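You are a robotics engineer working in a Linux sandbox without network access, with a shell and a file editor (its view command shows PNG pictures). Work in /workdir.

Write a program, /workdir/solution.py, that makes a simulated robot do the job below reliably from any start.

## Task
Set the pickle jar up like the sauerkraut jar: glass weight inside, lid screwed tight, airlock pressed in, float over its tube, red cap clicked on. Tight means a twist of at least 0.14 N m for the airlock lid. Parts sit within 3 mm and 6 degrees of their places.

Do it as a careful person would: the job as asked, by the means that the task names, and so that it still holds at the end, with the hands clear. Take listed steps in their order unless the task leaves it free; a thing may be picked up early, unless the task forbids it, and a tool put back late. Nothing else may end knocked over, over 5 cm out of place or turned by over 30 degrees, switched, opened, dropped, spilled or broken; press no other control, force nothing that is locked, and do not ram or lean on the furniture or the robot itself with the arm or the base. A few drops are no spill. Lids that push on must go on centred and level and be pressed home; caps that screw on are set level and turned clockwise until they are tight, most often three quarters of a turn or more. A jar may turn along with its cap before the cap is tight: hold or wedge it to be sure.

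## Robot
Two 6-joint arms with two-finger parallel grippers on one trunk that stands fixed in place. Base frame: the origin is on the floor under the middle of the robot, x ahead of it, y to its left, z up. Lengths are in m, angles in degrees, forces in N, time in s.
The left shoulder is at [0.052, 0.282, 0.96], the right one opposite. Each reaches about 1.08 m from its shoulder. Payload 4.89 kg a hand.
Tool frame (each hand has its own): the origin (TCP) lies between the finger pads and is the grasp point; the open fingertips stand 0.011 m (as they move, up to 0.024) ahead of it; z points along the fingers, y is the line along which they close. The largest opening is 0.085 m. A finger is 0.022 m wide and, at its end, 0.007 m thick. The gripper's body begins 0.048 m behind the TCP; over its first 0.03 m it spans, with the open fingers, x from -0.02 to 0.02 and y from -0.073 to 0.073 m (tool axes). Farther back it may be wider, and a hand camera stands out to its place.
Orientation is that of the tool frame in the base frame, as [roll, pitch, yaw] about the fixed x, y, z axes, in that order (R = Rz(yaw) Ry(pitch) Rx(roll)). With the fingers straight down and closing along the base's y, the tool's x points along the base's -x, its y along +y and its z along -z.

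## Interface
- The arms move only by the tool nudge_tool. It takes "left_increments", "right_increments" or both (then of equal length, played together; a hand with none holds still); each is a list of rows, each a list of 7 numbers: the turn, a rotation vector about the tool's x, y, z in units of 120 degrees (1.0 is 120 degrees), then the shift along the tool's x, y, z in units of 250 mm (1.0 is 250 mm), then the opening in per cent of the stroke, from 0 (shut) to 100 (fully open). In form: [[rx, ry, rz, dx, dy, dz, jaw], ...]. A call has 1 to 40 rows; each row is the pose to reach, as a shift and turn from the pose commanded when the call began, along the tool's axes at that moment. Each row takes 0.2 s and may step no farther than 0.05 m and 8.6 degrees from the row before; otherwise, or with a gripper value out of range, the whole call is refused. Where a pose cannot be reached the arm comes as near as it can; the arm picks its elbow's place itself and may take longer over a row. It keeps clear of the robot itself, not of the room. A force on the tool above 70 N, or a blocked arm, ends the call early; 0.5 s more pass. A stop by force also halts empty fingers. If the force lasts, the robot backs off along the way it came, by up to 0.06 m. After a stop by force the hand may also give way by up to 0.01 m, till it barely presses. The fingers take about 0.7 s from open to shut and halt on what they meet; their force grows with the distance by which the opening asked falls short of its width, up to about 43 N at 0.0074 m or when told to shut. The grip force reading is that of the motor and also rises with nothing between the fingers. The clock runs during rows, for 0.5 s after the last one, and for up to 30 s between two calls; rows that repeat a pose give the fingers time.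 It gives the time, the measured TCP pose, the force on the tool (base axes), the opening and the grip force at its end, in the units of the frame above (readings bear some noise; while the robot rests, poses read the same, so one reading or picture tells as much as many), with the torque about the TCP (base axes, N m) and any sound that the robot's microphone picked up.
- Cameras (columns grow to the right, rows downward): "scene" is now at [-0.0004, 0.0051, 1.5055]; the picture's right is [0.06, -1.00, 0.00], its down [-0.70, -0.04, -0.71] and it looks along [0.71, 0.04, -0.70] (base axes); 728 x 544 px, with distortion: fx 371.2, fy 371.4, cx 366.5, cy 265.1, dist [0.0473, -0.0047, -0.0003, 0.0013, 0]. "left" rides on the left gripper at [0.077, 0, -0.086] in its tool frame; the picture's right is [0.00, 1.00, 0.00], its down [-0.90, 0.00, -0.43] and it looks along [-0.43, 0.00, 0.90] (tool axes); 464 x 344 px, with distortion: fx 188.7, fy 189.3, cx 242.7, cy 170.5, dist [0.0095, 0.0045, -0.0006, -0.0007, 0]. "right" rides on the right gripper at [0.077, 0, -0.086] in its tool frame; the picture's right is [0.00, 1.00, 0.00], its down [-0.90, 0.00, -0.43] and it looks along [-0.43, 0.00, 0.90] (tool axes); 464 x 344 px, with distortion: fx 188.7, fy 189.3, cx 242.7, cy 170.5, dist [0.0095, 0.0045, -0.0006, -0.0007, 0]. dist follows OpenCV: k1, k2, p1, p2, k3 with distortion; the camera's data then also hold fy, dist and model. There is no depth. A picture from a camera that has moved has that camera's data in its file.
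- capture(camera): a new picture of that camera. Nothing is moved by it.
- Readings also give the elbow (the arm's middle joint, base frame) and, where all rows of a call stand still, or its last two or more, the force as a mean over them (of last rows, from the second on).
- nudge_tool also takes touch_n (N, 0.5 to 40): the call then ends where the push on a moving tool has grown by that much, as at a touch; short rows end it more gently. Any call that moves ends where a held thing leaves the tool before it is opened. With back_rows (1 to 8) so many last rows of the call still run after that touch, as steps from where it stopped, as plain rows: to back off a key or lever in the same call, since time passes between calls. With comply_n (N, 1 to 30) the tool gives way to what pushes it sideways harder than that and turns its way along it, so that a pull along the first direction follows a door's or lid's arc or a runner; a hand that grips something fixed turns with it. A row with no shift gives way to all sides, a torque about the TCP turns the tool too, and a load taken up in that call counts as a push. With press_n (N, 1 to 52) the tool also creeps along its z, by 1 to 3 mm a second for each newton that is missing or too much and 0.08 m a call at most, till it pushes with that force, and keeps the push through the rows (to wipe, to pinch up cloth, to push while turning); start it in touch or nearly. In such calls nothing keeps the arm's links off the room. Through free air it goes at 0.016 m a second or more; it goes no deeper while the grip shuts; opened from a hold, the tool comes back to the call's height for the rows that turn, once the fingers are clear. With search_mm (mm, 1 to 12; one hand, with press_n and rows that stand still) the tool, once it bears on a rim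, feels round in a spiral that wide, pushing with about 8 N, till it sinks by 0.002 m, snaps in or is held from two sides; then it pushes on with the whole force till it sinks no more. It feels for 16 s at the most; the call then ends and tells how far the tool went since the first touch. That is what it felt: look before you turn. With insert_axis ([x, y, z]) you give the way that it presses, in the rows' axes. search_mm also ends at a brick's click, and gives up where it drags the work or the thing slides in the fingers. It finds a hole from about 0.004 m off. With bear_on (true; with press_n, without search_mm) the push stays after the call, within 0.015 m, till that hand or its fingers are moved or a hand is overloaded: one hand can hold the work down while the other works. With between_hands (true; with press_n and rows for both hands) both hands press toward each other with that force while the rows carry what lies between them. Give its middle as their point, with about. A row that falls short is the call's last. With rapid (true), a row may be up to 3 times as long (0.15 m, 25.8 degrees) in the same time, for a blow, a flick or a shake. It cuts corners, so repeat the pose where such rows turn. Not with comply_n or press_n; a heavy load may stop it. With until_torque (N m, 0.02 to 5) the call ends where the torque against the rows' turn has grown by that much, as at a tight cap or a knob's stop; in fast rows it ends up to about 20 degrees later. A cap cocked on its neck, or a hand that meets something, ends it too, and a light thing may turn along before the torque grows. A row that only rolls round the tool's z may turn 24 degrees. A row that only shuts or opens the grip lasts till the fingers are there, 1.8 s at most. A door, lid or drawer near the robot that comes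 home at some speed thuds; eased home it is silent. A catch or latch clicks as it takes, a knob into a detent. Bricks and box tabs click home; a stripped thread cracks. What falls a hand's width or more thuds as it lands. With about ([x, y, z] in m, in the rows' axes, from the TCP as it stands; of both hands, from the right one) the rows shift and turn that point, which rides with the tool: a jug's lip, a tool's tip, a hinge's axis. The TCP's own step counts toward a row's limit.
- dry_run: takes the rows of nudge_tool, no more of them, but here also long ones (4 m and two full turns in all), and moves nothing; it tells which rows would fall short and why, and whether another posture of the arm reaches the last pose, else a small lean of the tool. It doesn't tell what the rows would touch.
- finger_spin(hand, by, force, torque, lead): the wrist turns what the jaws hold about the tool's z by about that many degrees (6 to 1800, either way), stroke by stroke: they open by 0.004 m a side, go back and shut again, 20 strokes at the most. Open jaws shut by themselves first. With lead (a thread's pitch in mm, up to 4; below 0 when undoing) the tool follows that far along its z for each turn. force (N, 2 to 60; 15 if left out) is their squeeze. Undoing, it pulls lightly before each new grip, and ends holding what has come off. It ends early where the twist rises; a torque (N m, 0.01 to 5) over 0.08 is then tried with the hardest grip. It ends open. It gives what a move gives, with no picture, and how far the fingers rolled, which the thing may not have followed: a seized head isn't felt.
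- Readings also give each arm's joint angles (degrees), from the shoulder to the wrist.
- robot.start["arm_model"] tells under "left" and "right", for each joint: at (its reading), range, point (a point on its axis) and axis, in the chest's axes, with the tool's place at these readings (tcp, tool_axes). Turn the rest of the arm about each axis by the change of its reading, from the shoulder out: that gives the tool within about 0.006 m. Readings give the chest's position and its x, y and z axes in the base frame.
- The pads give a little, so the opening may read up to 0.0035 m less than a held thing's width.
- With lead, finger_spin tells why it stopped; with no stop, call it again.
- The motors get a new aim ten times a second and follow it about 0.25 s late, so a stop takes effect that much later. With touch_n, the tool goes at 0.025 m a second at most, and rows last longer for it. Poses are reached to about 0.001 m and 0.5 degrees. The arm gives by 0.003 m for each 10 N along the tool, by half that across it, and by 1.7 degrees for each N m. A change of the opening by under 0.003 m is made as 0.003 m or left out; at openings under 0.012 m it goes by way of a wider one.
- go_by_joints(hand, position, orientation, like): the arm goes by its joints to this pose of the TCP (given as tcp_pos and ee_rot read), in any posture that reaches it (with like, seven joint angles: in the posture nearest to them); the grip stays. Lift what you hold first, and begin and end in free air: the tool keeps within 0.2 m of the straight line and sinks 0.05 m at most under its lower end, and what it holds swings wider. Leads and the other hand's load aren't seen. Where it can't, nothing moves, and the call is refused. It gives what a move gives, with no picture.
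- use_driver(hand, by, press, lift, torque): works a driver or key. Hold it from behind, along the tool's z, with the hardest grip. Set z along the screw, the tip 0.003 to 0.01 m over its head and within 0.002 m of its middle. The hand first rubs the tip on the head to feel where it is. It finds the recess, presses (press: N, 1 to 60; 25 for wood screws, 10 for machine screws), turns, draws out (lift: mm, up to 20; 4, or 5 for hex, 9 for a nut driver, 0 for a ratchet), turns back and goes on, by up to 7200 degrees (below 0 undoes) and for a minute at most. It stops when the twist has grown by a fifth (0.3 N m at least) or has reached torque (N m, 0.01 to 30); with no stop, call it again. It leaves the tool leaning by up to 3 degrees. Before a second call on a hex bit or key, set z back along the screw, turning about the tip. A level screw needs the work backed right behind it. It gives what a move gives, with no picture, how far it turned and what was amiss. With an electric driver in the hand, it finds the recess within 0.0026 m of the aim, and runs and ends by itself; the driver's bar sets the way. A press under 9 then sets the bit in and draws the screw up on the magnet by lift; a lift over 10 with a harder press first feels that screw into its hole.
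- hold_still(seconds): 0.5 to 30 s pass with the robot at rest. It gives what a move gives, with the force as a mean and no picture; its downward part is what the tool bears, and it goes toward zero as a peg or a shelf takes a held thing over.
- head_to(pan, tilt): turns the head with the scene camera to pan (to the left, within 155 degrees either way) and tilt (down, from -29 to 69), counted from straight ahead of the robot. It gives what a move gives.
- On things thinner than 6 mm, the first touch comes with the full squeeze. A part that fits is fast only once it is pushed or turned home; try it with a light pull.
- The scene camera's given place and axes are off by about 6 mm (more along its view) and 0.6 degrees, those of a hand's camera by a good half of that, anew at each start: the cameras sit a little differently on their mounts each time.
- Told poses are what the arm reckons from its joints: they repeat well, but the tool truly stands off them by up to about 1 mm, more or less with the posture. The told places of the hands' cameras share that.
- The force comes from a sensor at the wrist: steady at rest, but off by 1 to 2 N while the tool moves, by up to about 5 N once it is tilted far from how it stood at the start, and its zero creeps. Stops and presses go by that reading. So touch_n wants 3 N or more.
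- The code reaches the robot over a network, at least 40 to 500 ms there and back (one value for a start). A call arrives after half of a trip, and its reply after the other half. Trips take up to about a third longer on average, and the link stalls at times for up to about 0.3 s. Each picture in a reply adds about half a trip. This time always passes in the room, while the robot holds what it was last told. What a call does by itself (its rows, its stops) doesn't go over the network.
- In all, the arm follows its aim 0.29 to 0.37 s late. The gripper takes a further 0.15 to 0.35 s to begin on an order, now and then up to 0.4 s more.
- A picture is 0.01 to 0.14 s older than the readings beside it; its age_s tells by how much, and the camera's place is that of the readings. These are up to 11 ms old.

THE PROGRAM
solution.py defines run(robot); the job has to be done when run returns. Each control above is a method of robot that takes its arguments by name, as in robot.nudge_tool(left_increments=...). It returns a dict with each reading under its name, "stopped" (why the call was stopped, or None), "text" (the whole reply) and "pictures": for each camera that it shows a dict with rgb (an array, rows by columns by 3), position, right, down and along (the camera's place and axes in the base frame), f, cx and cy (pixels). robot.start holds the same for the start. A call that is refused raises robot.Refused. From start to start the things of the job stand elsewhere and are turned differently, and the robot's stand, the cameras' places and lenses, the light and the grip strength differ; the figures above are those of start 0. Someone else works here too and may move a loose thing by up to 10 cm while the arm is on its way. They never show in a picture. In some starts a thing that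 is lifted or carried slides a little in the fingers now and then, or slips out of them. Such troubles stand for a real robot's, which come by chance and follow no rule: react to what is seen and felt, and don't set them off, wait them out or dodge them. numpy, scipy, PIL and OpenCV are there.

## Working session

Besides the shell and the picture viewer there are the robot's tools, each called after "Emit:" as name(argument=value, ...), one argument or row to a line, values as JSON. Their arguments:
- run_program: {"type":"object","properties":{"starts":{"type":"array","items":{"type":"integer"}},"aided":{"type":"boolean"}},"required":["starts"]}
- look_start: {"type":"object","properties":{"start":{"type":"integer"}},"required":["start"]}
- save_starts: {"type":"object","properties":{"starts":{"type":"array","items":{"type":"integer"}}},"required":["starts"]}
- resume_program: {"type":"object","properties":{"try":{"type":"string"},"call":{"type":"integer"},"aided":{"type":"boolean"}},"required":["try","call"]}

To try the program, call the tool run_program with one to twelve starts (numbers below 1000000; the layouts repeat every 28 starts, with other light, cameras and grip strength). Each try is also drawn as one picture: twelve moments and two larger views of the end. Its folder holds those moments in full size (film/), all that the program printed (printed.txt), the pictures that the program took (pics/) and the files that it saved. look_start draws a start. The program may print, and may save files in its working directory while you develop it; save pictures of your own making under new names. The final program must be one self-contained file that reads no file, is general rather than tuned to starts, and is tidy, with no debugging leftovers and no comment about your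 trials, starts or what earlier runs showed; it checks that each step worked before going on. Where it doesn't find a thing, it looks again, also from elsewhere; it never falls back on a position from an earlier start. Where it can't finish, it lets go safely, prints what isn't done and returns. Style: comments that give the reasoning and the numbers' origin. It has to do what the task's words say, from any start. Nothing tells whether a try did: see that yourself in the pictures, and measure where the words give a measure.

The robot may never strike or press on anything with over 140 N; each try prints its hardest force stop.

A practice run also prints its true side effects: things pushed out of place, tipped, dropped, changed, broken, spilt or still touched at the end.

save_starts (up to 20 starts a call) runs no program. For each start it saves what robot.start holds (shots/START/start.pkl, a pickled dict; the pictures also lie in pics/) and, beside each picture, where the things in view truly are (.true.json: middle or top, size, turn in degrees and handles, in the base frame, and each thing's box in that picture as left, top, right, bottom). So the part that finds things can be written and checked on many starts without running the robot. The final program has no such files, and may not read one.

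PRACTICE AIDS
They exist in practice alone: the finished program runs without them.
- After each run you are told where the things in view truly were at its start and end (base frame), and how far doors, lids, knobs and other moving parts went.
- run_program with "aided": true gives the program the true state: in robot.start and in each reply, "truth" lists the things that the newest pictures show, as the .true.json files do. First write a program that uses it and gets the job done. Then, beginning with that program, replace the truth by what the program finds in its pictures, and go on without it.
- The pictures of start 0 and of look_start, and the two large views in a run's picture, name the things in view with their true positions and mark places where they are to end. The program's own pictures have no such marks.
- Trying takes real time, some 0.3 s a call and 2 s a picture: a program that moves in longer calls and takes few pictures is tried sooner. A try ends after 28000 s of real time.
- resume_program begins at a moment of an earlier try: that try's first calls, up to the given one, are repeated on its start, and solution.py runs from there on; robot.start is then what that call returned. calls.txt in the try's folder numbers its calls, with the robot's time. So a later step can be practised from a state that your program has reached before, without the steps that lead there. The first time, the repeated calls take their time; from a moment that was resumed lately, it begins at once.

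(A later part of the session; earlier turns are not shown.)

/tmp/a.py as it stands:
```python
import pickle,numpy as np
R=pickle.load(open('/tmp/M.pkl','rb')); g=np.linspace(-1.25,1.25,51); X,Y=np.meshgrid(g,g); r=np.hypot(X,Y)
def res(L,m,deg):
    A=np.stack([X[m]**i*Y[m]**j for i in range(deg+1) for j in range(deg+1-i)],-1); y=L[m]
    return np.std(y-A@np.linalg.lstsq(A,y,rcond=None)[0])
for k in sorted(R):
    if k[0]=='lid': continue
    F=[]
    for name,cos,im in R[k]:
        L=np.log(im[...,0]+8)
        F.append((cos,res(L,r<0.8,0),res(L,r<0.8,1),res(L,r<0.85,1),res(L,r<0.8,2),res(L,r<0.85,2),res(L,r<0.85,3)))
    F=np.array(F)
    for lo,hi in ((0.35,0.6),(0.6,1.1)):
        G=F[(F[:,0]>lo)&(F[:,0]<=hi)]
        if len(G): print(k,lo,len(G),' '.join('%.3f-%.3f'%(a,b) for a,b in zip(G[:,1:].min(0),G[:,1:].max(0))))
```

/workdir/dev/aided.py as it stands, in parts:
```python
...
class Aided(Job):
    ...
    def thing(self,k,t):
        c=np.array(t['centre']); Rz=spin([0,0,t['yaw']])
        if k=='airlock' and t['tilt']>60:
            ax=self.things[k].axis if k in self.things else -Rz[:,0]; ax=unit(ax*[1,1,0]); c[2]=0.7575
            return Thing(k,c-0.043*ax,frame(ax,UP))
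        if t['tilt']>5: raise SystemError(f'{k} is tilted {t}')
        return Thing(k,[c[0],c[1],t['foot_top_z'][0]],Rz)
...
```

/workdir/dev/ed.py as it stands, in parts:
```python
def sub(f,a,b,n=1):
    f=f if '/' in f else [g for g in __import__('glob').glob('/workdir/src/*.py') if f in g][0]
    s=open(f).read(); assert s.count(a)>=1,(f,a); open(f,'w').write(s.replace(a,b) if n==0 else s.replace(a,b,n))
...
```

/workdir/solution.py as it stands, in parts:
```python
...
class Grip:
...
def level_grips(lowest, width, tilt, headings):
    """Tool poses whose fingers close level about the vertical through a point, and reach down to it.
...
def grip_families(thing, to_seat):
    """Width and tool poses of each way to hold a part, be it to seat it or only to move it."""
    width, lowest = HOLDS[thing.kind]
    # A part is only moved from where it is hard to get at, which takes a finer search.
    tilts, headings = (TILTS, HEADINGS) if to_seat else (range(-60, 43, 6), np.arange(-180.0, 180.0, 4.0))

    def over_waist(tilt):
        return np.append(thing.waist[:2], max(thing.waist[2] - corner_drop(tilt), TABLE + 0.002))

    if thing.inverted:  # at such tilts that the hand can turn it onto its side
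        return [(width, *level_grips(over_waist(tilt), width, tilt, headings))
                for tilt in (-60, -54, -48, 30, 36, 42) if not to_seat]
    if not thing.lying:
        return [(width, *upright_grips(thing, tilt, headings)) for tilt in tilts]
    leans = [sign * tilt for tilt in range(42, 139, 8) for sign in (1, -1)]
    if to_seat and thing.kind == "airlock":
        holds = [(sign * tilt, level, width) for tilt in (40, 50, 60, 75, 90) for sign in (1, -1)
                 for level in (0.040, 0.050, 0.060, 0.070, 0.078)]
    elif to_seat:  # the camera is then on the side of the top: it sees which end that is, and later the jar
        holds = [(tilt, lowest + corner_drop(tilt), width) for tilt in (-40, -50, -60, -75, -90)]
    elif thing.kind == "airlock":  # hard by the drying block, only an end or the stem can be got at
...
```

```bash
cd /workdir; cat src/70_job.py; cat dev/trace.py dev/faults.py dev/brief.py dev/ed.py
```

```text
# ---------------------------------------------------------------- the job

def probes(spacing):
    """Level offsets on a hexagonal net, from the middle outward."""
    net = [spacing * np.array([i + j / 2, j * math.sqrt(3) / 2, 0]) for i in range(-3, 4) for j in range(-3, 4)
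           if abs(i + j) <= 3]
    return sorted(net, key=lambda d: (round(norm(d) / spacing, 1), math.atan2(d[1], d[0])))


class Job(Table):
    """The steps of the work. Each may be called again after a Trouble, and goes on from where things are."""

    # ---- taking and laying down

    def fetch(self, kind):
        """Takes a part so that it can be seated, after laying it down elsewhere if need be. Gives the hand."""
        for needed in ("jar", kind):
            if needed not in self.things:
                raise Trouble(f"the {needed} can't be found")
        for _ in range(8):
            part = self.things[kind]
            grip = best_grip(part, self.things["jar"], self.free_spots(part), self.around(kind))
            hand = self.turn_to(grip.side)
            hand.opening = grip.opening
            hand.travel(grip.p + LOOK_HEIGHT * UP, grip.R, self.around()[grip.side])
            if self.has_moved(hand, kind):
                continue
            if not self.close_on(hand, self.things[kind], *grip.onto(self.things[kind]), grip.width, LOOK_HEIGHT):
                self.look_at(hand, kind)
                continue
            del self.things[kind]
            hand.line(hand.p + 0.03 * UP, step=0.008)
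            if not grip.stopover:
                return hand
            self.lay_down(hand, *grip.stopover)
            self.look_at(hand, kind)
        raise Trouble(f"the {kind} can't be caught")

    def close_on(self, hand, part, p, R, width, height):
        """Goes down from a height over a part and grips it. Comes back up empty if it isn't there."""
        opening = hand.opening
        hand.travel(p + height * UP, R, self.around()[hand.side])
        if not hand.lower(p + 0.002 * UP, R):
            hand.settle(p, R)
            hand.jaws(0)
            if abs(hand.gap - width) < 0.003:
                hand.held, hand.width, hand.source = part.seen_from(hand.p, hand.R), hand.gap, (hand.p, hand.R)
                hand.held.origin[1] -= hand.held.middle[1]  # the fingers centre it between them
                return True
            hand.jaws(opening)
        self.note("missed", part.kind, hand.p - p)
        hand.line(p + height * UP, R)
        return False

    def lay_down(self, hand, p, R):
        """Sets the held part on the table at a tool pose."""
        kind = hand.held.kind
        hand.travel(p + 0.03 * UP, R, self.around()[hand.side])
        if not hand.lower(p - 0.012 * UP, R):
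            raise Trouble(f"the {kind} did not meet the table")
        self.things[kind] = resting(hand.part)
        hand.let_go()

    def free_hands(self):
        """Puts back what a hand still carries, lets go of what rests already, and parks the hands."""
        for hand in self.hands.values():
            if not hand.holds:
                hand.held = None
            elif hand.held.kind in self.things:
                hand.relieve()
                hand.let_go()
            else:
                self.lay_down(hand, *hand.source)
        for hand in self.hands.values():
            self.park(hand)

    # ---- seating

    def bring(self, hand):
        """Brings the held part close over its rim on the jar. Gives the tool's pose for each height of the part."""
        kind = hand.held.kind
        for _ in range(5):
            around = self.around()[hand.side]
            costs = seat_costs(hand.held, hand.side, self.things["jar"], around)
            if np.isinf(costs.min()):
                raise Trouble(f"the {kind} can't reach the jar as it is held")
            heading = HEADINGS[np.argmin(costs)]

            def pose(level, offset=0.0):
                return seat_pose(hand.held, self.things["jar"].origin + level * UP + offset, heading)

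            hand.travel(*pose(RIMS[kind] + HOVER), around)
            if not self.has_moved(hand, "jar"):
                hand.travel(*pose(RIMS[kind] + HOVER), self.around()[hand.side])
                hand.tare()
                if hand.lower(*pose(RIMS[kind] + 0.004)):
                    hand.line(*pose(RIMS[kind] + HOVER))
                    continue
                return pose
        raise Trouble(f"the {kind} won't line up with the jar")

    def sink(self, hand, spacing):
        """Lowers the held part into its seat; where it lands on the rim, it tries close by.

        Lifting between the tries, rather than rubbing, keeps the jar from being dragged along.
        """
        kind = hand.held.kind
        pose = self.bring(hand)
        for offset in probes(spacing):
            hand.settle(*pose(RIMS[kind] + 0.003, offset))
            touched = hand.lower(*pose(RESTS[kind] - 0.010, offset))
            level = hand.part.origin[2] - TABLE
            self.note("probe", kind, offset, level)
            if level < (RIMS[kind] + RESTS[kind]) / 2:
                if not touched or level > RESTS[kind] + 0.009:
                    raise Trouble(f"the {kind} does not rest in its seat")
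                return self.seat(kind)
        raise Trouble(f"the {kind} finds no way in")

    def confirm(self, hand, kind):
        """Looks whether a part that was let go is in its seat."""
        self.look_at(hand, "jar", lambda view: shows([view], self.in_seat(kind)))

    def put_weight(self):
        if "weight" not in self.seated:
            hand = self.fetch("weight")
            self.sink(hand, 0.003)
            hand.let_go()
            self.confirm(hand, "weight")

    def put_lid(self):
        if "lid" not in self.seated:
            hand = self.fetch("lid")
            self.sink(hand, 0.0015)
            self.things["lid"].origin[2] = hand.part.origin[2]
            hand.let_go(0.04)
            self.confirm(hand, "lid")
        self.screw_lid()

    def grip_lid(self):
        """Takes the lid on the jar by its rim. Gives the hand and how far it can turn from there."""
        for _ in range(5):
            side, tilt, first, last = best_stroke(self.things["lid"], self.around())
            hand = self.turn_to(side)
            hand.opening = FULLY_OPEN
            p, R = upright_grips(self.things["lid"], tilt, first)
            hand.travel(p + 0.04 * UP, R, self.around()[side])
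            if self.has_moved(hand, "jar"):
                continue
            hand.tare()
            lid = self.things["lid"]
            if self.close_on(hand, lid, *upright_grips(lid, tilt, first), HOLDS["lid"][0], 0.04):
                return hand, first - last
        raise Trouble("the lid on the jar can't be caught")

    def screw_lid(self):
        """Turns the lid clockwise, stroke by stroke, until it resists with well over 0.14 N m.

        The thread runs with 0.04 N m and gets tight after about a turn and a quarter. Bearing
        down with 12 N wedges the jar on the table against about 0.3 N m; beyond that it turns
        along, which spares the thread. The twist is read at rest after each piece of a stroke,
        as a stop by torque would take it off before it could be read.
        """
        turned_by, push, twists = 0.0, 12.0, [0.0]
        while turned_by < 900:
            hand, sweep = self.grip_lid()
            centre, tight = hand.part.origin, False
            while sweep > 5 and not tight:
                angles = np.arange(5.0, min(sweep, 60 if turned_by < 350 else 20) + 1, 5.0)
                turns = spin(-angles[:, None] * UP)
                hand.follow(centre + turns @ (hand.p - centre), turns @ hand.R,
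                            press_n=push, insert_axis=(-UP @ hand.R).tolist())
                turned_by, sweep = turned_by + angles[-1], sweep - angles[-1]
                twists.append(hand.twist(centre))
                tight = twists[-1] > 0.22 or min(twists[-2:]) > 0.18  # the reading is good to 0.03 N m
                if min(twists[-2:]) > 0.10:  # the jar turns along too soon: wedge it harder
                    push = min(push + 4, 24)
                self.note("turn", turned_by, twists[-1], hand.push, hand.part.origin[2] - TABLE)
            hand.relieve()
            for thing in self.group("jar"):  # the jar has followed the fingers
                thing.origin[:2] = hand.part.origin[:2]
            self.things["lid"].origin[2] = max(TABLE + SEATS["lid"], hand.part.origin[2])
            hand.let_go(0.04)
            if tight:
                return
        raise Trouble("the lid does not get tight")

    def press_pose(self, kind, opening):
        """The hand and tool pose that set the fingertips best on a seated part's top."""
        top, options = self.things[kind].origin + self.things[kind].length * UP, []
        for side, around in self.around().items():
            others, stack = split_stack(self.things["jar"], around)
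            parked = norm(self.hands[side].p - PARK * MIRROR[side]) < 0.01
            for tilt in (0, 12, -12, 24, -24):
                R = attitude(HEADINGS, tilt)
                p = top - R @ [PAD * np.sign(tilt), 0, fingertip(opening)]  # the tips' lowest edge
                costs = pose_costs(side, p, R, opening, others, (-0.003, 0.03), stack) + abs(tilt) / 20 + 0.5 * parked
                options.append((costs.min(), side, p[np.argmin(costs)], R[np.argmin(costs)]))
        cost, side, p, R = min(options, key=lambda option: option[0])
        if np.isinf(cost):
            raise Trouble(f"there is no room to press the {kind} home")
        return self.turn_to(side), p, R

    def press_home(self, kind, opening):
        """Presses on a part's top with the fingertips; push fits take 45 N at the most."""
        for _ in range(5):
            hand, p, R = self.press_pose(kind, opening)
            hand.opening, p = opening, p - self.things["jar"].origin
            hand.travel(self.things["jar"].origin + p + 0.03 * UP, R, self.around()[hand.side])
            if not self.has_moved(hand, "jar"):
                break
        else:
            raise Trouble("the jar keeps moving")
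        p = self.things["jar"].origin + p
        hand.travel(p + 0.03 * UP, R, self.around()[hand.side])
        hand.tare()
        touched = hand.lower(p - 0.010 * UP, R) and -0.006 < hand.p[2] - p[2] < 0.010
        reached = hand.press(48) if touched else 0.0
        home = abs(hand.p[2] - p[2]) < 0.003
        self.note("pressed", kind, touched, reached, hand.snapped, hand.p[2] - p[2])
        hand.line(p + 0.03 * UP)
        if not touched:
            self.unseat(kind)
        if not (touched and (hand.snapped or (reached > 48 and home))):
            raise Trouble(f"the {kind} does not go home")
        return hand

    def click_in(self, kind, spacing, force, opening):
        """Seats a push fit and presses it: as held with up to force, and then with the fingertips if need be."""
        if kind not in self.seated:
            hand = self.fetch(kind)
            self.sink(hand, spacing)
            self.note("press", hand.press(force), hand.snapped)
            snapped = hand.snapped
            hand.let_go(0.04)
            if snapped:
                return
        hand = self.press_home(kind, opening)
        if not hand.snapped:  # it may have been home before
            self.confirm(hand, kind)

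    def put_airlock(self):
        self.click_in("airlock", 0.002, 45, 0.026)  # so opened, the tips stand on its rim

    def put_float(self):
        if "float" not in self.seated:
            hand = self.fetch("float")
            pose = self.bring(hand)
            hand.settle(*pose(RIMS["float"] + 0.003))
            if hand.lower(*pose(FLOAT_DROP)):
                if hand.part.origin[2] - TABLE < RIMS["float"] - 0.01:  # its closed end has met the tube
                    self.lay_down(hand, *hand.source)
                    self.things["float"] = end_for_end(self.things["float"])
                raise Trouble("the float does not pass over the tube")
            # Nothing is felt when all is well, so only a look can show that the jar has been moved.
            last = self.things["jar"].origin
            if self.find_again(hand.look(), "jar") and norm(self.things["jar"].origin - last) > 0.01:
                raise Trouble("the jar is no longer under the float")
            self.seat("float")
            hand.let_go(0.04)
            self.confirm(hand, "float")

    def put_cap(self):
        self.click_in("cap", 0.0011, 14, 0.0)  # the pads slide on the cap from about 28 N

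    def carry_out(self, kind, step):
        """Tries a step up to five times, each time after freeing the hands and a new survey."""
        for attempt in range(5):
            try:
                if attempt:
                    self.free_hands()
                    self.doubtful = kind
                if attempt or not self.things:
                    self.survey()
                step()
                self.doubtful = None
                return True
            except (Trouble, self.robot.Refused) as trouble:
                print(f"Setting the {kind}: {trouble}.")
        return False


def run(robot):
    job = Job(robot)
    steps = [("weight", job.put_weight, "glass weight inside"), ("lid", job.put_lid, "lid screwed tight"),
             ("airlock", job.put_airlock, "airlock pressed in"), ("float", job.put_float, "float over its tube"),
             ("cap", job.put_cap, "red cap clicked on")]
    while steps and job.carry_out(*steps[0][:2]):
        del steps[0]
    for _ in range(2):
        try:
            job.free_hands()
            break
        except (Trouble, robot.Refused) as trouble:
            print(f"Clearing the hands: {trouble}.")
    print("Not done: " + ", ".join(words for _, _, words in steps) + "." if steps else "The pickle jar is set up.")


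# ---- development wrapper: logs pictures, beliefs and (if given) the truth; never steers
import pickle,traceback,builtins,time
np.set_printoptions(precision=4,suppress=True,linewidth=200)
NAMES={'pickle jar':'jar','glass weight':'weight','airlock lid':'lid','airlock':'airlock','airlock float':'float','airlock cap':'cap','drying block':'block','sauerkraut jar':'sauerkraut','chew tower leaflet':'stand'}
LOG=[]; OUT=open('out.txt','w'); STATE={'t':0,'T':{}}
def _f(x):
    if isinstance(x,(float,np.floating)): return '%.4g'%x
    if isinstance(x,(tuple,list,np.ndarray)): return '('+' '.join(_f(y) for y in x)+')'
    return str(x)
def log(*a): builtins.print('[%.0f]'%STATE['t'],*[_f(x) for x in a],file=OUT,flush=True)
def print(*a):
    log('PRINT',*a); builtins.print(*a)
Table.note=lambda s,*a: log(*a)
class Spy:
    def __init__(s,r): s.r=r; s.Refused=r.Refused; s.start=dict(r.start)
    def __getattr__(s,n):
        def f(**k):
            rep=getattr(s.r,n)(**k)
            if n!='capture':
                STATE['t']=rep['t']
                t=' ; '.join(l for l in rep['text'].split('\n') if l.startswith(('heard','stopped')) and 'asked' not in l)
                if t: log('EVENT',t[:160])
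            else:
                job=STATE['job']; cam=k['camera']; h=job.hands[cam]; STATE['T']={NAMES[t['name']]:t for t in rep.get('truth') or [] if t['name'] in NAMES}; STATE.setdefault('A',{}).update(STATE['T'])
                LOG.append(dict(tag='%.0f'%STATE['t'],cam=cam,pic=rep['pictures'][cam],truth=rep.get('truth'),poses={s:(h.p.copy(),h.R.copy(),h.gap) for s,h in job.hands.items()},mount=(h.mount.origin.copy(),h.mount.axes.copy()),
                    held=(h.held.kind,h.held.origin.copy(),h.held.axes.copy()) if h.held else None,things={k:(t.origin.copy(),t.axes.copy()) for k,t in job.things.items()},seated=list(job.seated)))
            return rep
        return f
def _err(th,T):
    t=T.get(th.kind)
    return None if t is None else ((th.middle-t['centre'])*1e3).round(1)
def _wrap(cls,name,after):
    g=getattr(cls,name)
    def f(self,*a):
        pre={k:t.middle for k,t in self.things.items()}; r=g(self,*a); after(self,r,pre,*a); return r
    setattr(cls,name,f)
def _again(job,r,pre,view,kind):
    LOG[-1]['tag']+=' at '+kind; th=job.things[kind]; d=norm(th.middle-pre[kind]); e=_err(th,STATE['T'])
    if e is not None: log('  ERR',kind+'+'*(len(job.group(kind))>1),e[:2],'BIG' if norm(e[:2])>3 else '')
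    if d>0.008: log('  MOVED',kind,d)
    h=view.hand
    if h.held and h.held.kind in STATE['T']:
        e=_err(h.part,STATE['T']); tl=STATE['T'][h.held.kind]['tilt']; log('  HELD',h.held.kind,e,'tilt',tl,angle_between(h.part.axis,UP),'BIG' if norm(e)>2.5 else '')
_wrap(Table,'find_again',_again)
def _all(job,r,pre,views):
    if STATE.get('A'): log('SURVEY',r,*['%s %.1f'%(k,norm(_err(t,STATE['A'])[:2])) for k,t in job.things.items() if k in STATE['A'] and k!='stand'])
    else: log('SURVEY',r)
_wrap(Table,'find_all',_all)
_wrap(Job,'close_on',lambda job,r,pre,hand,part,p,R,w,h: r and log('gripped',part.kind,hand.side,'tilt %.0f'%tilt_for(hand.held),'w',w))
_wrap(Job,'lay_down',lambda job,r,pre,hand,p,R: log('LAID'))
_init=Job.__init__
def _new(self,robot): _init(self,robot); STATE['job']=self
Job.__init__=_new
_run=run
def run(robot):
    try: _run(Spy(robot))
    except Exception: print('CRASH',traceback.format_exc()[-900:])
    log('END cpu %.0f'%time.process_time())
    pickle.dump(LOG,open('log.pkl','wb'))

# ---- development only: lets parts fall on purpose, to practise the recovery
_get=Spy.__getattr__
def _faulty(s,n):
    f=_get(s,n)
    if n!='nudge_tool': return f
    if 'plan' not in STATE:
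        rng=np.random.default_rng(int(abs(sum(s.start['left_tcp_pos'])+3*sum(s.start['right_tcp_pos']))*1e5))
        STATE['plan']={k:int(rng.integers(3,26)) for k in FAULTS if rng.random()<FAULTS[k]}; log('FAULTS',STATE['plan'])
    def g(**k):
        key=[q for q in k if q.endswith('increments')][0]; h=STATE['job'].hands[key.split('_')[0]]; rows=k[key]; plan=STATE['plan']
        if not(h.held and h.held.kind in plan and len(k)==1 and h.held.kind not in STATE['job'].seated and np.abs(np.array(rows)[:,:6]).max()>0.02): return f(**k)
        kind=h.held.kind; n=plan[kind]; plan[kind]-=len(rows)
        if plan[kind]>=0: return f(**k)
        del plan[kind]
        rows=[list(rows[min(i,len(rows)-1)]) for i in range(min(n+5,40))]
        for r in rows[n:]: r[6]=min(100,100*(h.width+0.011)/0.085)
        rep=f(**{key:rows}); log('DROPPED',kind,np.array(rep[h.side+'_tcp_pos']).round(2))
        rep=dict(f(**{key:[[0]*7]*4})); rep['stopped']='the held thing left the tool'
        return rep
    return g
Spy.__getattr__=_faulty
import sys,glob,re
for d in sorted(glob.glob(f'/workdir/runs/{sys.argv[1]}_*'),key=lambda d:int(d.split('start')[1])):
    try: L=[re.sub(r'\s+',' ',l.strip()) for l in open(d+'/out.txt')]
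    except OSError: continue
    W=[l.split()+['']*3 for l in L]; turns=[w[2:] for w in W if w[1]=='turn']; out=[]
    if turns: out.append('lid %s tw %.2f'%(turns[-1][0],float(turns[-1][1])))
    for k in('weight','lid','airlock','cap'):
        n=sum(w[1:3]==['probe',k] for w in W)
        if n>1: out.append(f'{k}x{n}')
    for l,w in zip(L,W):
        if w[1] in('turn','probe','gripped','grip','press','SURVEY') or (w[1] in('ERR','HELD') and 'BIG' not in l) or (w[1] in('look','survey') and '()' not in l) or 'heard: snap' in l or (w[1]=='pressed' and w[5]=='True'): continue
        out.append(l.replace('PRINT ','').replace('The pickle jar is set up.','OK')[:150])
    print(d.split('_')[-1],' | '.join(out)[:int(sys.argv[2]) if len(sys.argv)>2 else 700])
def sub(f,a,b,n=1):
    f=f if '/' in f else [g for g in __import__('glob').glob('/workdir/src/*.py') if f in g][0]
    s=open(f).read(); assert s.count(a)>=1,(f,a); open(f,'w').write(s.replace(a,b) if n==0 else s.replace(a,b,n))
def between(f,a,b,new):
    "replaces from a up to (not including) b"
    f=f if '/' in f else [g for g in __import__('glob').glob('/workdir/src/*.py') if f in g][0]
    s=open(f).read(); i=s.index(a); j=s.index(b,i) if b else len(s); open(f,'w').write(s[:i]+new+s[j:])
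```

```bash
cd /workdir; python3 - <<'E'
import sys; sys.path.insert(0,'dev')
from ed import *
sub('plan','''    if thing.inverted:  # at such tilts that the hand can turn it onto its side
        return [(width, *level_grips(over_waist(tilt), width, tilt, headings))
                for tilt in (-60, -54, -48, 30, 36, 42) if not to_seat]
''','''    if thing.inverted:  # at such tilts that the hand can turn it onto its side; the lid would topple back
        return [(width, *level_grips(over_waist(tilt), width, tilt, headings))
                for tilt in (-60, -54, -48, 30, 36, 42) if not to_seat and thing.kind != "lid"]
''')
E
cat src/*.py dev/trace.py > solution.py; python3 -c "import solution"; cp -r src /tmp/src_029
```

```text
(no output)
```

Emit:
run_program(
  starts=[88,89,90,91,92,93,94,95,96,97,98,99],
  aided=true,
)

```text
start 88: the program ran to its end; ended at 831 s after 474 calls; force stops 0; side effects: none; picture: runs/029_start88/film.png
truly, at the start (base frame, m): pickle jar middle [0.767, 0.078, 0.803], turned -38.0 degrees; glass weight middle [0.996, 0.096, 0.754], turned -162.0 degrees; airlock float middle [0.814, -0.062, 0.763], turned 106.0 degrees; airlock lid middle [0.792, -0.143, 0.757], turned -6.0 degrees; airlock middle [0.867, -0.22, 0.757], turned -3.0 degrees; airlock cap middle [0.973, -0.058, 0.746], turned -9.0 degrees; drying block middle [0.89, -0.15, 0.754], turned -90.0 degrees
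truly, at the end (base frame, m): pickle jar middle [0.771, 0.072, 0.803], turned -62.0 degrees; glass weight middle [0.773, 0.074, 0.848], turned 165.0 degrees; airlock float middle [0.77, 0.073, 0.913], turned 114.0 degrees; airlock lid middle [0.771, 0.072, 0.869], turned -96.0 degrees; airlock middle [0.771, 0.072, 0.911], turned -5.0 degrees; airlock cap middle [0.771, 0.072, 0.951], turned -2.0 degrees
Setting the airlock: the airlock does not go home.
Setting the airlock: the airlock does not go home.
The pickle jar is set up.

start 89: the program ran to its end; ended at 538 s after 283 calls; force stops 0; side effects: none; picture: runs/029_start89/film.png
truly, at the start (base frame, m): pickle jar middle [0.78, 0.018, 0.803], turned 100.0 degrees; glass weight middle [0.879, 0.182, 0.754], turned 98.0 degrees; airlock float middle [0.739, 0.099, 0.763], turned 2.0 degrees; airlock lid middle [0.753, 0.313, 0.757], turned 73.0 degrees; airlock middle [0.982, -0.057, 0.757], turned 61.0 degrees; airlock cap middle [0.733, -0.094, 0.746], turned 49.0 degrees
truly, at the end (base frame, m): pickle jar middle [0.774, 0.016, 0.803], turned 61.0 degrees; glass weight middle [0.774, 0.016, 0.848], turned 48.0 degrees; airlock float middle [0.774, 0.017, 0.913], turned 18.0 degrees; airlock lid middle [0.774, 0.016, 0.869], turned -75.0 degrees; airlock middle [0.774, 0.016, 0.911], turned -151.0 degrees; airlock cap middle [0.774, 0.016, 0.951], turned 49.0 degrees
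The pickle jar is set up.

start 90: the program ran to its end; ended at 1353 s after 870 calls; force stops 0; side effects: none; picture: runs/029_start90/film.png
truly, at the start (base frame, m): pickle jar middle [0.946, 0.24, 0.803], turned -171.0 degrees; glass weight middle [0.776, 0.437, 0.754], turned -133.0 degrees; airlock float middle [0.762, -0.024, 0.763], turned 167.0 degrees; airlock lid middle [0.778, 0.267, 0.757], turned 107.0 degrees; airlock middle [0.724, 0.085, 0.757], turned 98.0 degrees; airlock cap middle [0.969, 0.087, 0.746], turned -162.0 degrees
truly, at the end (base frame, m): pickle jar middle [0.948, 0.24, 0.803], turned 179.0 degrees; glass weight middle [0.947, 0.24, 0.848], turned -164.0 degrees; airlock float middle [0.948, 0.24, 0.913], turned -176.0 degrees; airlock lid middle [0.948, 0.24, 0.869], turned -4.0 degrees; airlock middle [0.948, 0.24, 0.911], turned 180.0 degrees; airlock cap middle [0.948, 0.24, 0.951], turned -168.0 degrees
Setting the cap: the cap finds no way in.
Setting the cap: the cap finds no way in.
Setting the cap: the cap finds no way in.
The pickle jar is set up.

start 91: the program ran to its end; ended at 820 s after 440 calls; force stops 0; side effects: none; picture: runs/029_start91/film.png
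truly, at the start (base frame, m): pickle jar middle [0.876, 0.075, 0.803], turned 175.0 degrees; glass weight middle [0.588, 0.085, 0.754], turned -164.0 degrees; airlock float middle [0.653, 0.083, 0.763], turned 61.0 degrees; airlock lid middle [0.812, 0.25, 0.757], turned 106.0 degrees; airlock middle [0.554, -0.071, 0.757], turned 40.0 degrees; airlock cap middle [0.753, 0.082, 0.746], turned -166.0 degrees
truly, at the end (base frame, m): pickle jar middle [0.876, 0.074, 0.803], turned 164.0 degrees; glass weight middle [0.876, 0.074, 0.848], turned -144.0 degrees; airlock float middle [0.876, 0.074, 0.913], turned 56.0 degrees; airlock lid middle [0.876, 0.074, 0.869], turned -35.0 degrees; airlock middle [0.876, 0.074, 0.911], turned -160.0 degrees; airlock cap middle [0.876, 0.074, 0.951], turned -178.0 degrees
Setting the cap: the cap finds no way in.
The pickle jar is set up.

start 92: the program ran to its end; ended at 417 s after 253 calls; force stops 0; side effects: none; picture: runs/029_start92/film.png
truly, at the start (base frame, m): pickle jar middle [0.811, 0.17, 0.803], turned -172.0 degrees; glass weight middle [0.897, 0.273, 0.754], turned -180.0 degrees; airlock float middle [0.734, 0.196, 0.763], turned -57.0 degrees; airlock lid middle [0.757, 0.285, 0.757], turned -152.0 degrees; airlock middle [0.611, 0.122, 0.757], turned -166.0 degrees; airlock cap middle [0.711, 0.091, 0.746], turned 178.0 degrees
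truly, at the end (base frame, m): pickle jar middle [0.821, 0.167, 0.803], turned 151.0 degrees; glass weight middle [0.82, 0.168, 0.848], turned 174.0 degrees; airlock float middle [0.821, 0.17, 0.913], turned -79.0 degrees; airlock lid middle [0.821, 0.167, 0.869], turned 15.0 degrees; airlock middle [0.821, 0.167, 0.911], turned 170.0 degrees; airlock cap middle [0.821, 0.167, 0.951], turned -179.0 degrees
The pickle jar is set up.

start 93: the program ran to its end; ended at 555 s after 315 calls; force stops 0; side effects: none; picture: runs/029_start93/film.png
truly, at the start (base frame, m): pickle jar middle [0.638, 0.051, 0.803], turned -126.0 degrees; glass weight middle [0.48, -0.024, 0.754], turned 124.0 degrees; airlock float middle [0.73, -0.094, 0.763], turned 144.0 degrees; airlock lid middle [0.657, 0.217, 0.757], turned 69.0 degrees; airlock middle [0.44, 0.074, 0.757], turned -72.0 degrees; airlock cap middle [0.475, 0.099, 0.746], turned 107.0 degrees; sauerkraut jar middle [0.714, -0.191, 0.849], turned -135.0 degrees; drying block middle [0.559, -0.064, 0.754], turned -135.0 degrees
truly, at the end (base frame, m): pickle jar middle [0.639, 0.05, 0.803], turned -127.0 degrees; glass weight middle [0.639, 0.05, 0.848], turned 139.0 degrees; airlock float middle [0.638, 0.051, 0.913], turned 115.0 degrees; airlock lid middle [0.639, 0.05, 0.869], turned -33.0 degrees; airlock middle [0.639, 0.05, 0.911], turned 174.0 degrees; airlock cap middle [0.639, 0.05, 0.951], turned 107.0 degrees
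The pickle jar is set up.

start 94: the program ran to its end; ended at 1013 s after 655 calls; force stops 0; side effects: none; picture: runs/029_start94/film.png
truly, at the start (base frame, m): pickle jar middle [0.859, 0.151, 0.803], turned 34.0 degrees; glass weight middle [0.963, 0.288, 0.754], turned 79.0 degrees; airlock float middle [0.76, -0.052, 0.763], turned 112.0 degrees; airlock lid middle [0.81, 0.286, 0.757], turned -35.0 degrees; airlock middle [0.982, 0.189, 0.757], turned 123.0 degrees; airlock cap middle [0.749, 0.015, 0.746], turned 105.0 degrees
truly, at the end (base frame, m): pickle jar middle [0.869, 0.152, 0.803], turned 4.0 degrees; glass weight middle [0.87, 0.152, 0.848], turned 9.0 degrees; airlock float middle [0.869, 0.152, 0.913], turned 137.0 degrees; airlock lid middle [0.869, 0.152, 0.869], turned -162.0 degrees; airlock middle [0.869, 0.152, 0.911], turned 161.0 degrees; airlock cap middle [0.869, 0.152, 0.951], turned 116.0 degrees
Setting the cap: the cap finds no way in.
Setting the cap: the cap finds no way in.
The pickle jar is set up.

start 95: the program ran to its end; ended at 472 s after 283 calls; force stops 0; side effects: none; picture: runs/029_start95/film.png
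truly, at the start (base frame, m): pickle jar middle [0.675, -0.028, 0.803], turned -20.0 degrees; glass weight middle [0.681, 0.237, 0.754], turned 118.0 degrees; airlock float middle [0.791, 0.287, 0.763], turned -102.0 degrees; airlock lid middle [0.808, 0.16, 0.757], turned -54.0 degrees; airlock middle [0.705, 0.091, 0.757], turned 113.0 degrees; airlock cap middle [0.856, 0.262, 0.746], turned 30.0 degrees
truly, at the end (base frame, m): pickle jar middle [0.695, -0.032, 0.803], turned -81.0 degrees; glass weight middle [0.696, -0.033, 0.848], turned 24.0 degrees; airlock float middle [0.693, -0.032, 0.913], turned -134.0 degrees; airlock lid middle [0.695, -0.032, 0.869], turned 135.0 degrees; airlock middle [0.695, -0.032, 0.911], turned 170.0 degrees; airlock cap middle [0.695, -0.032, 0.951], turned 0.0 degrees
The pickle jar is set up.

start 96: the program ran to its end; ended at 452 s after 259 calls; force stops 0; side effects: none; picture: runs/029_start96/film.png
truly, at the start (base frame, m): pickle jar middle [0.857, 0.072, 0.803], turned -29.0 degrees; glass weight middle [0.829, 0.216, 0.754], turned -145.0 degrees; airlock float middle [0.699, 0.082, 0.763], turned -85.0 degrees; airlock lid middle [0.729, 0.208, 0.757], turned -76.0 degrees; airlock middle [0.658, -0.03, 0.757], turned -174.0 degrees; airlock cap middle [0.943, -0.109, 0.746], turned -139.0 degrees; drying block middle [0.84, -0.05, 0.754], turned -90.0 degrees
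truly, at the end (base frame, m): pickle jar middle [0.859, 0.072, 0.803], turned -33.0 degrees; glass weight middle [0.859, 0.072, 0.848], turned -159.0 degrees; airlock float middle [0.858, 0.072, 0.913], turned -84.0 degrees; airlock lid middle [0.859, 0.072, 0.869], turned 178.0 degrees; airlock middle [0.859, 0.072, 0.911], turned -155.0 degrees; airlock cap middle [0.859, 0.072, 0.951], turned -118.0 degrees
The pickle jar is set up.

start 97: the program ran to its end; ended at 575 s after 321 calls; force stops 0; side effects: none; picture: runs/029_start97/film.png
truly, at the start (base frame, m): pickle jar middle [0.774, 0.133, 0.803], turned 162.0 degrees; glass weight middle [0.652, 0.188, 0.754], turned 78.0 degrees; airlock float middle [0.704, 0.032, 0.763], turned 28.0 degrees; airlock lid middle [0.622, -0.062, 0.757], turned 142.0 degrees; airlock middle [0.872, -0.044, 0.757], turned -16.0 degrees; airlock cap middle [0.775, -0.009, 0.746], turned -123.0 degrees; chew tower leaflet middle [0.881, 0.43, 0.873], turned 90.0 degrees
truly, at the end (base frame, m): pickle jar middle [0.774, 0.134, 0.803], turned 161.0 degrees; glass weight middle [0.774, 0.134, 0.848], turned 67.0 degrees; airlock float middle [0.772, 0.132, 0.913], turned -3.0 degrees; airlock lid middle [0.774, 0.134, 0.869], turned 89.0 degrees; airlock middle [0.774, 0.134, 0.911], turned -165.0 degrees; airlock cap middle [0.774, 0.134, 0.951], turned -103.0 degrees
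truly, parts that move: gift tray right inner wall turns from 90 (shut) to 0 (open) degrees: 0 at the start, 0 to 0 on the way, 0 at the end
The pickle jar is set up.

start 98: the program ran to its end; ended at 545 s after 277 calls; force stops 0; side effects: none; picture: runs/029_start98/film.png
truly, at the start (base frame, m): pickle jar middle [0.882, 0.063, 0.803], turned -174.0 degrees; glass weight middle [0.643, 0.033, 0.754], turned -48.0 degrees; airlock float middle [0.747, 0.066, 0.763], turned 156.0 degrees; airlock lid middle [0.796, 0.232, 0.757], turned 141.0 degrees; airlock middle [0.837, -0.116, 0.757], turned -164.0 degrees; airlock cap middle [0.881, -0.038, 0.746], turned 46.0 degrees; drying block middle [0.8, -0.061, 0.754], turned -92.0 degrees; sauerkraut jar middle [0.99, -0.03, 0.849], turned -90.0 degrees
truly, at the end (base frame, m): pickle jar middle [0.888, 0.065, 0.803], turned 171.0 degrees; glass weight middle [0.888, 0.065, 0.848], turned -55.0 degrees; airlock float middle [0.889, 0.067, 0.913], turned 151.0 degrees; airlock lid middle [0.888, 0.065, 0.869], turned -6.0 degrees; airlock middle [0.888, 0.065, 0.911], turned -169.0 degrees; airlock cap middle [0.888, 0.065, 0.951], turned 53.0 degrees
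The pickle jar is set up.

start 99: the program ran to its end; ended at 627 s after 369 calls; force stops 0; side effects: none; picture: runs/029_start99/film.png
truly, at the start (base frame, m): pickle jar middle [0.7, 0.135, 0.803], turned 175.0 degrees; glass weight middle [0.728, 0.029, 0.754], turned 112.0 degrees; airlock float middle [0.625, -0.034, 0.763], turned 38.0 degrees; airlock lid middle [0.578, 0.191, 0.757], turned 23.0 degrees; airlock middle [0.752, -0.081, 0.757], turned -8.0 degrees; airlock cap middle [0.605, -0.137, 0.746], turned 40.0 degrees; chew tower leaflet middle [0.831, 0.48, 0.873], turned 90.0 degrees; drying block middle [0.725, -0.134, 0.754], turned -105.0 degrees
truly, at the end (base frame, m): pickle jar middle [0.692, 0.132, 0.803], turned 147.0 degrees; glass weight middle [0.692, 0.132, 0.848], turned 52.0 degrees; airlock float middle [0.69, 0.131, 0.913], turned 60.0 degrees; airlock lid middle [0.692, 0.132, 0.869], turned -94.0 degrees; airlock middle [0.692, 0.132, 0.911], turned -144.0 degrees; airlock cap middle [0.692, 0.132, 0.951], turned 68.0 degrees
The pickle jar is set up.
```

```bash
cd /workdir; python3 dev/brief.py 029 900
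```

```text
start88 lid 470 tw 0.23 | airlockx26 | [294] HELD airlock (-13.4 -10.9 -5.3) tilt 1 0.1091 BIG | [352] EVENT stopped in row 3 (left hand): the held thing left the tool; the commanded pose is now the measured one | [365] pressed airlock True 3.3 False 0.002191 | [366] EVENT heard: thud | [366] Setting the airlock: the airlock does not go home. | [445] pressed airlock False 0 False -0.01111 | [447] Setting the airlock: the airlock does not go home. | [555] LAID | [600] HELD airlock (4.6 -0.9 1.7) tilt 1 0.301 BIG | [831] OK | [831] END cpu 95
start89 lid 490 tw 0.35 | airlockx4 | capx4 | [538] OK | [538] END cpu 43
start90 lid 460 tw 0.22 | capx112 | [72] MOVED weight 0.082 | [606] Setting the cap: the cap finds no way in. | [622] LAID | [900] Setting the cap: the cap finds no way in. | [915] LAID | [1183] Setting the cap: the cap finds no way in. | [1199] LAID | [1353] OK | [1353] END cpu 100
start91 lid 460 tw 0.24 | capx38 | [95] missed weight (-0.0001408 -0.0001479 0.0001526) | [98] MOVED weight 0.09645 | [670] Setting the cap: the cap finds no way in. | [686] LAID | [820] OK | [820] END cpu 61
start92 lid 490 tw 0.23 | [417] OK | [417] END cpu 43
start93 lid 450 tw 0.25 | airlockx10 | capx4 | [313] LAID | [355] HELD airlock (3.9 -0.8 1) tilt 1 0.09867 BIG | [456] ERR jar+ (-3.7 0.1) BIG | [555] OK | [555] END cpu 63
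start94 lid 480 tw 0.24 | capx75 | [305] LAID | [609] Setting the cap: the cap finds no way in. | [624] LAID | [878] Setting the cap: the cap finds no way in. | [893] LAID | [1013] OK | [1013] END cpu 90
start95 lid 510 tw 0.27 | airlockx4 | capx4 | [226] MOVED jar 0.01034 | [300] ERR jar+ (-4.3 -0.1) BIG | [472] OK | [472] END cpu 43
start96 lid 450 tw 0.23 | [339] HELD float (0.5 -1.4 -2.5) tilt 1 0.527 BIG | [452] OK | [452] END cpu 42
start97 lid 450 tw 0.25 | airlockx11 | capx4 | [75] MOVED weight 0.09185 | [319] LAID | [575] OK | [575] END cpu 56
start98 lid 470 tw 0.31 | [321] LAID | [544] OK | [544] END cpu 54
start99 lid 480 tw 0.24 | capx26 | [321] LAID | [490] ERR jar+ (-3.5 -0.3) BIG | [627] OK | [627] END cpu 61
```

```bash
cd /workdir; grep -v "turn\|survey" runs/029_start88/out.txt | sed -n '1,200p' | cut -c1-150 | awk '/airlock/{f=1} f' | head -70
```

```text
[40] SURVEY True sauerkraut 0.9 jar 0.4 lid 0.7 cap 0.5 weight 0.8 float 0.4 block 0.6 airlock 0.6
[75] look weight (0.7904 0.6842)
[75]   ERR weight (0.9 0.3) 
[88] gripped weight left tilt 24 w 0.018
[98] grip weight 0.6502 0.6571 (-0.186 -0.2988 0.1131 -0.4395)
[98] look jar (0.4428 0.5466)
[98]   ERR jar (0.6 0.4) 
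[98]   HELD weight (1 0.3 -0.2) tilt 0 0.5058 
[111] probe weight (0 0 0) 0.09421
[115] look jar (0.2869 0.5371)
[115]   ERR jar (0.3 0.4) 
[129] look lid (0.6275 0.7435)
[129]   ERR lid (-0.2 0.1) 
[142] gripped lid right tilt 12 w 0.074
[152] grip lid 0.684 0.6842 (-0.0332 0.3045 0.04013 -0.07557)
[152] look jar (0.3121 0.5999)
[152]   ERR jar (-0.7 0.7) 
[152]   HELD lid (-0.6 0.3 -0.6) tilt 1 0.6163 
[162] probe lid (0 0 0) 0.1167
[166] look jar (0.5275 0.6237)
[166]   ERR jar+ (-0.1 0.2) 
[178] look jar (0.4607 0.6907)
[178]   ERR jar+ (0.9 -1.5) 
[191] gripped lid right tilt -0 w 0.074
[231] look jar (0.4887 0.4973)
[231]   ERR jar+ (0.9 -0.9) 
[244] gripped lid right tilt -0 w 0.074
[269] look airlock (0.2711 0.3036)
[269]   ERR airlock (1.4 0.4) 
[281] gripped airlock right tilt -50 w 0.035
[294] grip airlock 0.2335 0.2919 (-0.7623 0.2987 1.864 0.5488)
[294] look jar (0.3958 0.5409)
[294]   ERR jar+ (0.4 -1.6) 
[294]   HELD airlock (-13.4 -10.9 -5.3) tilt 1 0.1091 BIG
[305] probe airlock (0 0 0) 0.1248
[317] press 29.6 False
[335] look jar (0.5183 0.3827)
[335]   ERR jar+ (-0.7 -0.2) 
[352] EVENT stopped in row 3 (left hand): the held thing left the tool; the commanded pose is now the measured one
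[365] pressed airlock True 3.3 False 0.002191
[366] EVENT heard: thud
[366] PRINT Setting the airlock: the airlock does not go home.
[415] SURVEY True sauerkraut 1.1 jar 0.4 cap 0.3 float 0.5 block 0.2 lid 0.4 airlock 85.2
[437] look jar (0.5413 0.3515)
[437]   ERR jar+ (0.1 0.1) 
[445] pressed airlock False 0 False -0.01111
[447] PRINT Setting the airlock: the airlock does not go home.
[493] SURVEY True sauerkraut 1.1 jar 0.8 cap 0.8 float 0.7 block 0.7 lid 0.8 airlock 0.4
[533] look airlock (0.3711 0.3782)
[533]   ERR airlock (-0.1 1.3) 
[545] gripped airlock right tilt 122 w 0.009
[555] LAID
[556] look airlock (0.2921 0.3039)
[556]   ERR airlock (-0.5 0.4) 
[574] look airlock (0.4944 0.5213)
[574]   ERR airlock (-0.2 0.5) 
[588] gripped airlock left tilt 75 w 0.035
[600] grip airlock 0.3206 0.3504 (0.7177 1.547 -1.086 0.5471)
[600] look jar (0.2384 0.517)
[600]   ERR jar+ (0.8 -0) 
[600]   HELD airlock (4.6 -0.9 1.7) tilt 1 0.301 BIG
[612] probe airlock (0 0 0) 0.1476
[616] probe airlock (-0.001 -0.001732 0) 0.1477
[620] probe airlock (0.001 -0.001732 0) 0.1474
[624] probe airlock (0.002 0 0) 0.1477
[626] probe airlock (0.001 0.001732 0) 0.1477
[628] probe airlock (-0.001 0.001732 0) 0.1475
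[632] probe airlock (-0.002 0 0) 0.1474
[636] probe airlock (-0.003 -0.001732 0) 0.1476
[639] probe airlock (0 -0.003464 0) 0.1478
```

```bash
cd /workdir; for s in 90 91 94 99 89 95 93 92 96 97 98 88; do echo == $s; awk '/look cap/{f=1} f' runs/029_start$s/out.txt | grep -v "survey\|look\|heard" | awk '/probe cap/{n++; lv=lv" "$NF; last=$0; next} {if(n){print "   probes",n,last; if(n>20) print "   levels",lv; n=0; lv=""} print}' | sed 's/0\.2\([01]\)/\1/g' | cut -c1-260 | grep -v "SURVEY\|END\|LAID\|pressed\|press " | head -34; done
```

```text
== 90
[414]   ERR cap (-0.4 0) 
[425] gripped cap left tilt 24 w 0.041
[437] grip cap 0.7914 0.8003 (0.01883 -0.0801 0.06314 183)
[437]   ERR jar+ (0 -0.6) 
[437]   HELD cap (-0.4 -0.8 -0.6) tilt 0 0.6599 
   probes 37 [606] probe cap (-0.0033 0 0) 136
   levels  139 137 135 137 136 131 138 139 138 135 138 136 137 139 137 136 139 136 135 135 139 138 139 137 136 137 136 138 134 136 135 138 138 133 136 134 136
[606] PRINT Setting the cap: the cap finds no way in.
[702]   ERR cap (-0.7 -0.6) 
[716] gripped cap left tilt 24 w 0.041
[728] grip cap 0.7565 0.7592 (0.2722 0.09757 0.009453 0.09741)
[728]   ERR jar+ (-0.1 -0.3) 
[728]   HELD cap (-0.2 0.1 -1) tilt 0 0.3843 
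   probes 37 [900] probe cap (-0.0033 0 0) 13
   levels  135 133 134 13 136 133 13 132 132 131 132 134 133 132 133 13 134 135 134 132 132 131 131 132 131 132 131 13 132 132 133 131 133 127 13 132 13
[900] PRINT Setting the cap: the cap finds no way in.
[994]   ERR cap (-1 0.1) 
[1005] gripped cap left tilt 24 w 0.041
[1017] grip cap 0.2254 0.8001 (1.804 -0.01817 1.536 1.882)
[1017]   ERR jar+ (-0.2 -0.6) 
[1017]   HELD cap (-0.6 -0.4 -0.2) tilt 5 6.577 
   probes 37 [1183] probe cap (-0.0033 0 0) 136
   levels  137 135 138 137 133 135 137 135 137 139 134 135 134 135 135 137 135 137 136 136 137 137 136 134 135 135 136 135 135 136 135 136 134 133 132 135 136
[1183] PRINT Setting the cap: the cap finds no way in.
[1273]   ERR cap (-0.6 -0.8) 
[1286] gripped cap left tilt 24 w 0.041
[1299] grip cap 0.6315 0.783 (-0.1834 -0.2989 0.7769 0.7239)
[1299]   ERR jar+ (-0.5 -0.6) 
[1299]   HELD cap (-0.1 -0.2 -0.5) tilt 2 2.329 
   probes 1 [1311] probe cap (0 0 0) 062
[1328]   ERR jar+ (-0.2 -0.5) 
[1353] PRINT The pickle jar is set up.
== 91
[465]   ERR cap (0 -0.2) 
[477] gripped cap left tilt 12 w 0.041
[489] grip cap 0.8557 0.8699 (-0.3534 -0.01957 0.2637 -0.4059)
[489]   ERR jar+ (-0.5 0.7) 
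[489]   HELD cap (-0.2 0 0.3) tilt 0 0.6515 
   probes 37 [670] probe cap (-0.0033 0 0) 14
   levels  141 141 139 14 144 141 142 141 14 14 139 14 139 141 138 141 139 142 142 14 139 14 139 14 14 141 14 14 139 142 14 14 138 143 139 14 14
[670] PRINT Setting the cap: the cap finds no way in.
[766]   ERR cap (0.3 -0.1) 
[778] gripped cap left tilt 12 w 0.041
[790] grip cap 0.8704 0.8686 (-0.06963 -0.1045 0.1942 -0.4021)
[790]   ERR jar+ (-0.5 0.5) 
[790]   HELD cap (0.4 0.2 0.1) tilt 0 0.8209 
   probes 1 [802] probe cap (0 0 0) 063
[820] PRINT The pickle jar is set up.
== 94
[426]   ERR cap (-0.1 1) 
[439] gripped cap left tilt 12 w 0.041
[450] grip cap 0.7299 0.734 (0.1259 0.01249 -0.399 0.3644)
[450]   ERR jar+ (-1.1 1) 
[450]   HELD cap (0.3 0.6 -0.3) tilt 0 08 
   probes 37 [609] probe cap (-0.0033 0 0) 14
   levels  138 14 14 139 14 142 138 14 14 14 137 14 14 141 138 138 14 139 141 139 14 138 14 14 14 138 138 136 137 137 139 138 137 138 138 139 14
[609] PRINT Setting the cap: the cap finds no way in.
[699]   ERR cap (0.3 0.9) 
[712] gripped cap left tilt 12 w 0.041
[723] grip cap 0.7304 0.7414 (0.1263 -0.07753 -0.2827 0.3842)
[723]   ERR jar+ (-1 1.1) 
[723]   HELD cap (-0.3 0.7 0.1) tilt 0 0.1348 
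   probes 37 [878] probe cap (-0.0033 0 0) 137
   levels  137 138 137 139 137 138 139 138 136 138 139 135 139 138 137 138 137 139 136 138 136 137 137 136 136 137 138 138 139 136 139 137 135 136 137 137 137
[878] PRINT Setting the cap: the cap finds no way in.
[964]   ERR cap (-0.3 0.5) 
[975] gripped cap left tilt 12 w 0.041
[987] grip cap 0.7358 0.7389 (0.07725 -0.3 -0.1773 0.1136)
[987]   ERR jar+ (-0.7 0.9) 
[987]   HELD cap (0.3 -0.4 -0) tilt 0 0.2219 
   probes 1 [999] probe cap (0 0 0) 06
[1013] PRINT The pickle jar is set up.
== 99
[464]   ERR cap (0.3 1) 
[477] gripped cap left tilt 0 w 0.041
[490] grip cap 0.7531 0.7551 (-0.4045 0.08359 0.09494 -0.3471)
[490]   ERR jar+ (-3.5 -0.3) BIG
[490]   HELD cap (-0.1 -0 -0.5) tilt 0 0.3059 
   probes 26 [594] probe cap (0.00275 0.0009526 0) 06
   levels  139 142 14 138 141 14 138 14 138 139 139 138 137 142 138 136 136 136 137 14 136 141 14 139 139 06
[608]   ERR jar+ (-0.6 0.7) 
[627] PRINT The pickle jar is set up.
== 89
[447]   ERR cap (0.2 0.6) 
[461] gripped cap right tilt 12 w 0.041
[473] grip cap 0.8134 0.8431 (169 -0.09313 -0.3252 0.5553)
[473]   ERR jar+ (-1.1 -0.2) 
[473]   HELD cap (-0.2 -0.1 -0) tilt 0 0.7727 
   probes 4 [497] probe cap (0.0011 0 0) 068
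[512]   ERR jar+ (0 -0) 
[538] PRINT The pickle jar is set up.
== 95
[391]   ERR cap (-0.9 -1.4) 
[403] gripped cap left tilt -0 w 0.041
[416] grip cap 0.7528 0.7389 (-0.1789 0.3163 0.4167 -0.3229)
[416]   ERR jar+ (-2.6 0.1) 
[416]   HELD cap (-1.5 -0.2 -0.8) tilt 0 0.3138 
   probes 4 [437] probe cap (0.0011 0 0) 057
[451]   ERR jar+ (-1.3 -0) 
[472] PRINT The pickle jar is set up.
== 93
[475]   ERR cap (1 -0.2) 
[486] gripped cap left tilt 0 w 0.041
[498] grip cap 0.7172 0.7383 (0.2628 0.07282 -0.3173 0.7752)
[498]   ERR jar+ (-0.6 0.7) 
[498]   HELD cap (1 0.4 -0.5) tilt 1 0.6171 
   probes 4 [521] probe cap (0.0011 0 0) 06
[534]   ERR jar+ (0.5 0.7) 
[555] PRINT The pickle jar is set up.
== 92
[352]   ERR cap (-0.5 -0.2) 
[363] gripped cap left tilt 1 w 0.041
[374] grip cap 0.813 0.836 (-0.2434 0.2747 0.2484 -0.3607)
[374]   ERR jar+ (-0.7 0.8) 
[374]   HELD cap (0.1 0.5 -0.4) tilt 0 0.4042 
   probes 1 [384] probe cap (0 0 0) 062
[398]   ERR jar+ (0 0.6) 
[417] PRINT The pickle jar is set up.
== 96
[372]   ERR cap (0.6 -0.5) 
[382] gripped cap right tilt 24 w 0.041
[394] grip cap 0.8744 0.8877 (0.08982 -0.1055 -0.2791 0.3057)
[394]   ERR jar+ (0.8 -0.8) 
[394]   HELD cap (0.8 -0.8 -0.1) tilt 0 0.4326 
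   probes 1 [405] probe cap (0 0 0) 064
[429]   ERR jar+ (-0.6 -0.6) 
[452] PRINT The pickle jar is set up.
== 97
[512]   ERR cap (-1.1 0.9) 
[525] gripped cap right tilt 24 w 0.041
[536] grip cap 0.8178 0.8417 (-0.1673 -0.177 -0.1836 0.1954)
[536]   ERR jar+ (-2 -1.1) 
[536]   HELD cap (-1.2 -0.1 -0) tilt 0 0.3029 
   probes 4 [558] probe cap (0.0011 0 0) 067
[575] PRINT The pickle jar is set up.
== 98
[461]   ERR cap (-0 -0.3) 
[472] gripped cap right tilt 24 w 0.041
[483] grip cap 0.8478 0.8615 (0.2788 -0.1861 -0.4809 0.1797)
[483]   ERR jar+ (-0.6 0.2) 
[483]   HELD cap (-0.2 0.4 0.2) tilt 1 0.2497 
   probes 1 [494] probe cap (0 0 0) 064
[520]   ERR jar+ (-0.4 -0.2) 
[544] PRINT The pickle jar is set up.
== 88
[783]   ERR cap (-0.5 0.4) 
[794] gripped cap right tilt 24 w 0.041
[806] grip cap 0.8338 0.8427 (-0.08143 0.0362 -0.01486 0.3013)
[806]   ERR jar+ (-1.2 0.2) 
[806]   HELD cap (-0.3 0.5 -0.2) tilt 0 0.4005 
   probes 1 [816] probe cap (0 0 0) 067
[831] PRINT The pickle jar is set up.
```

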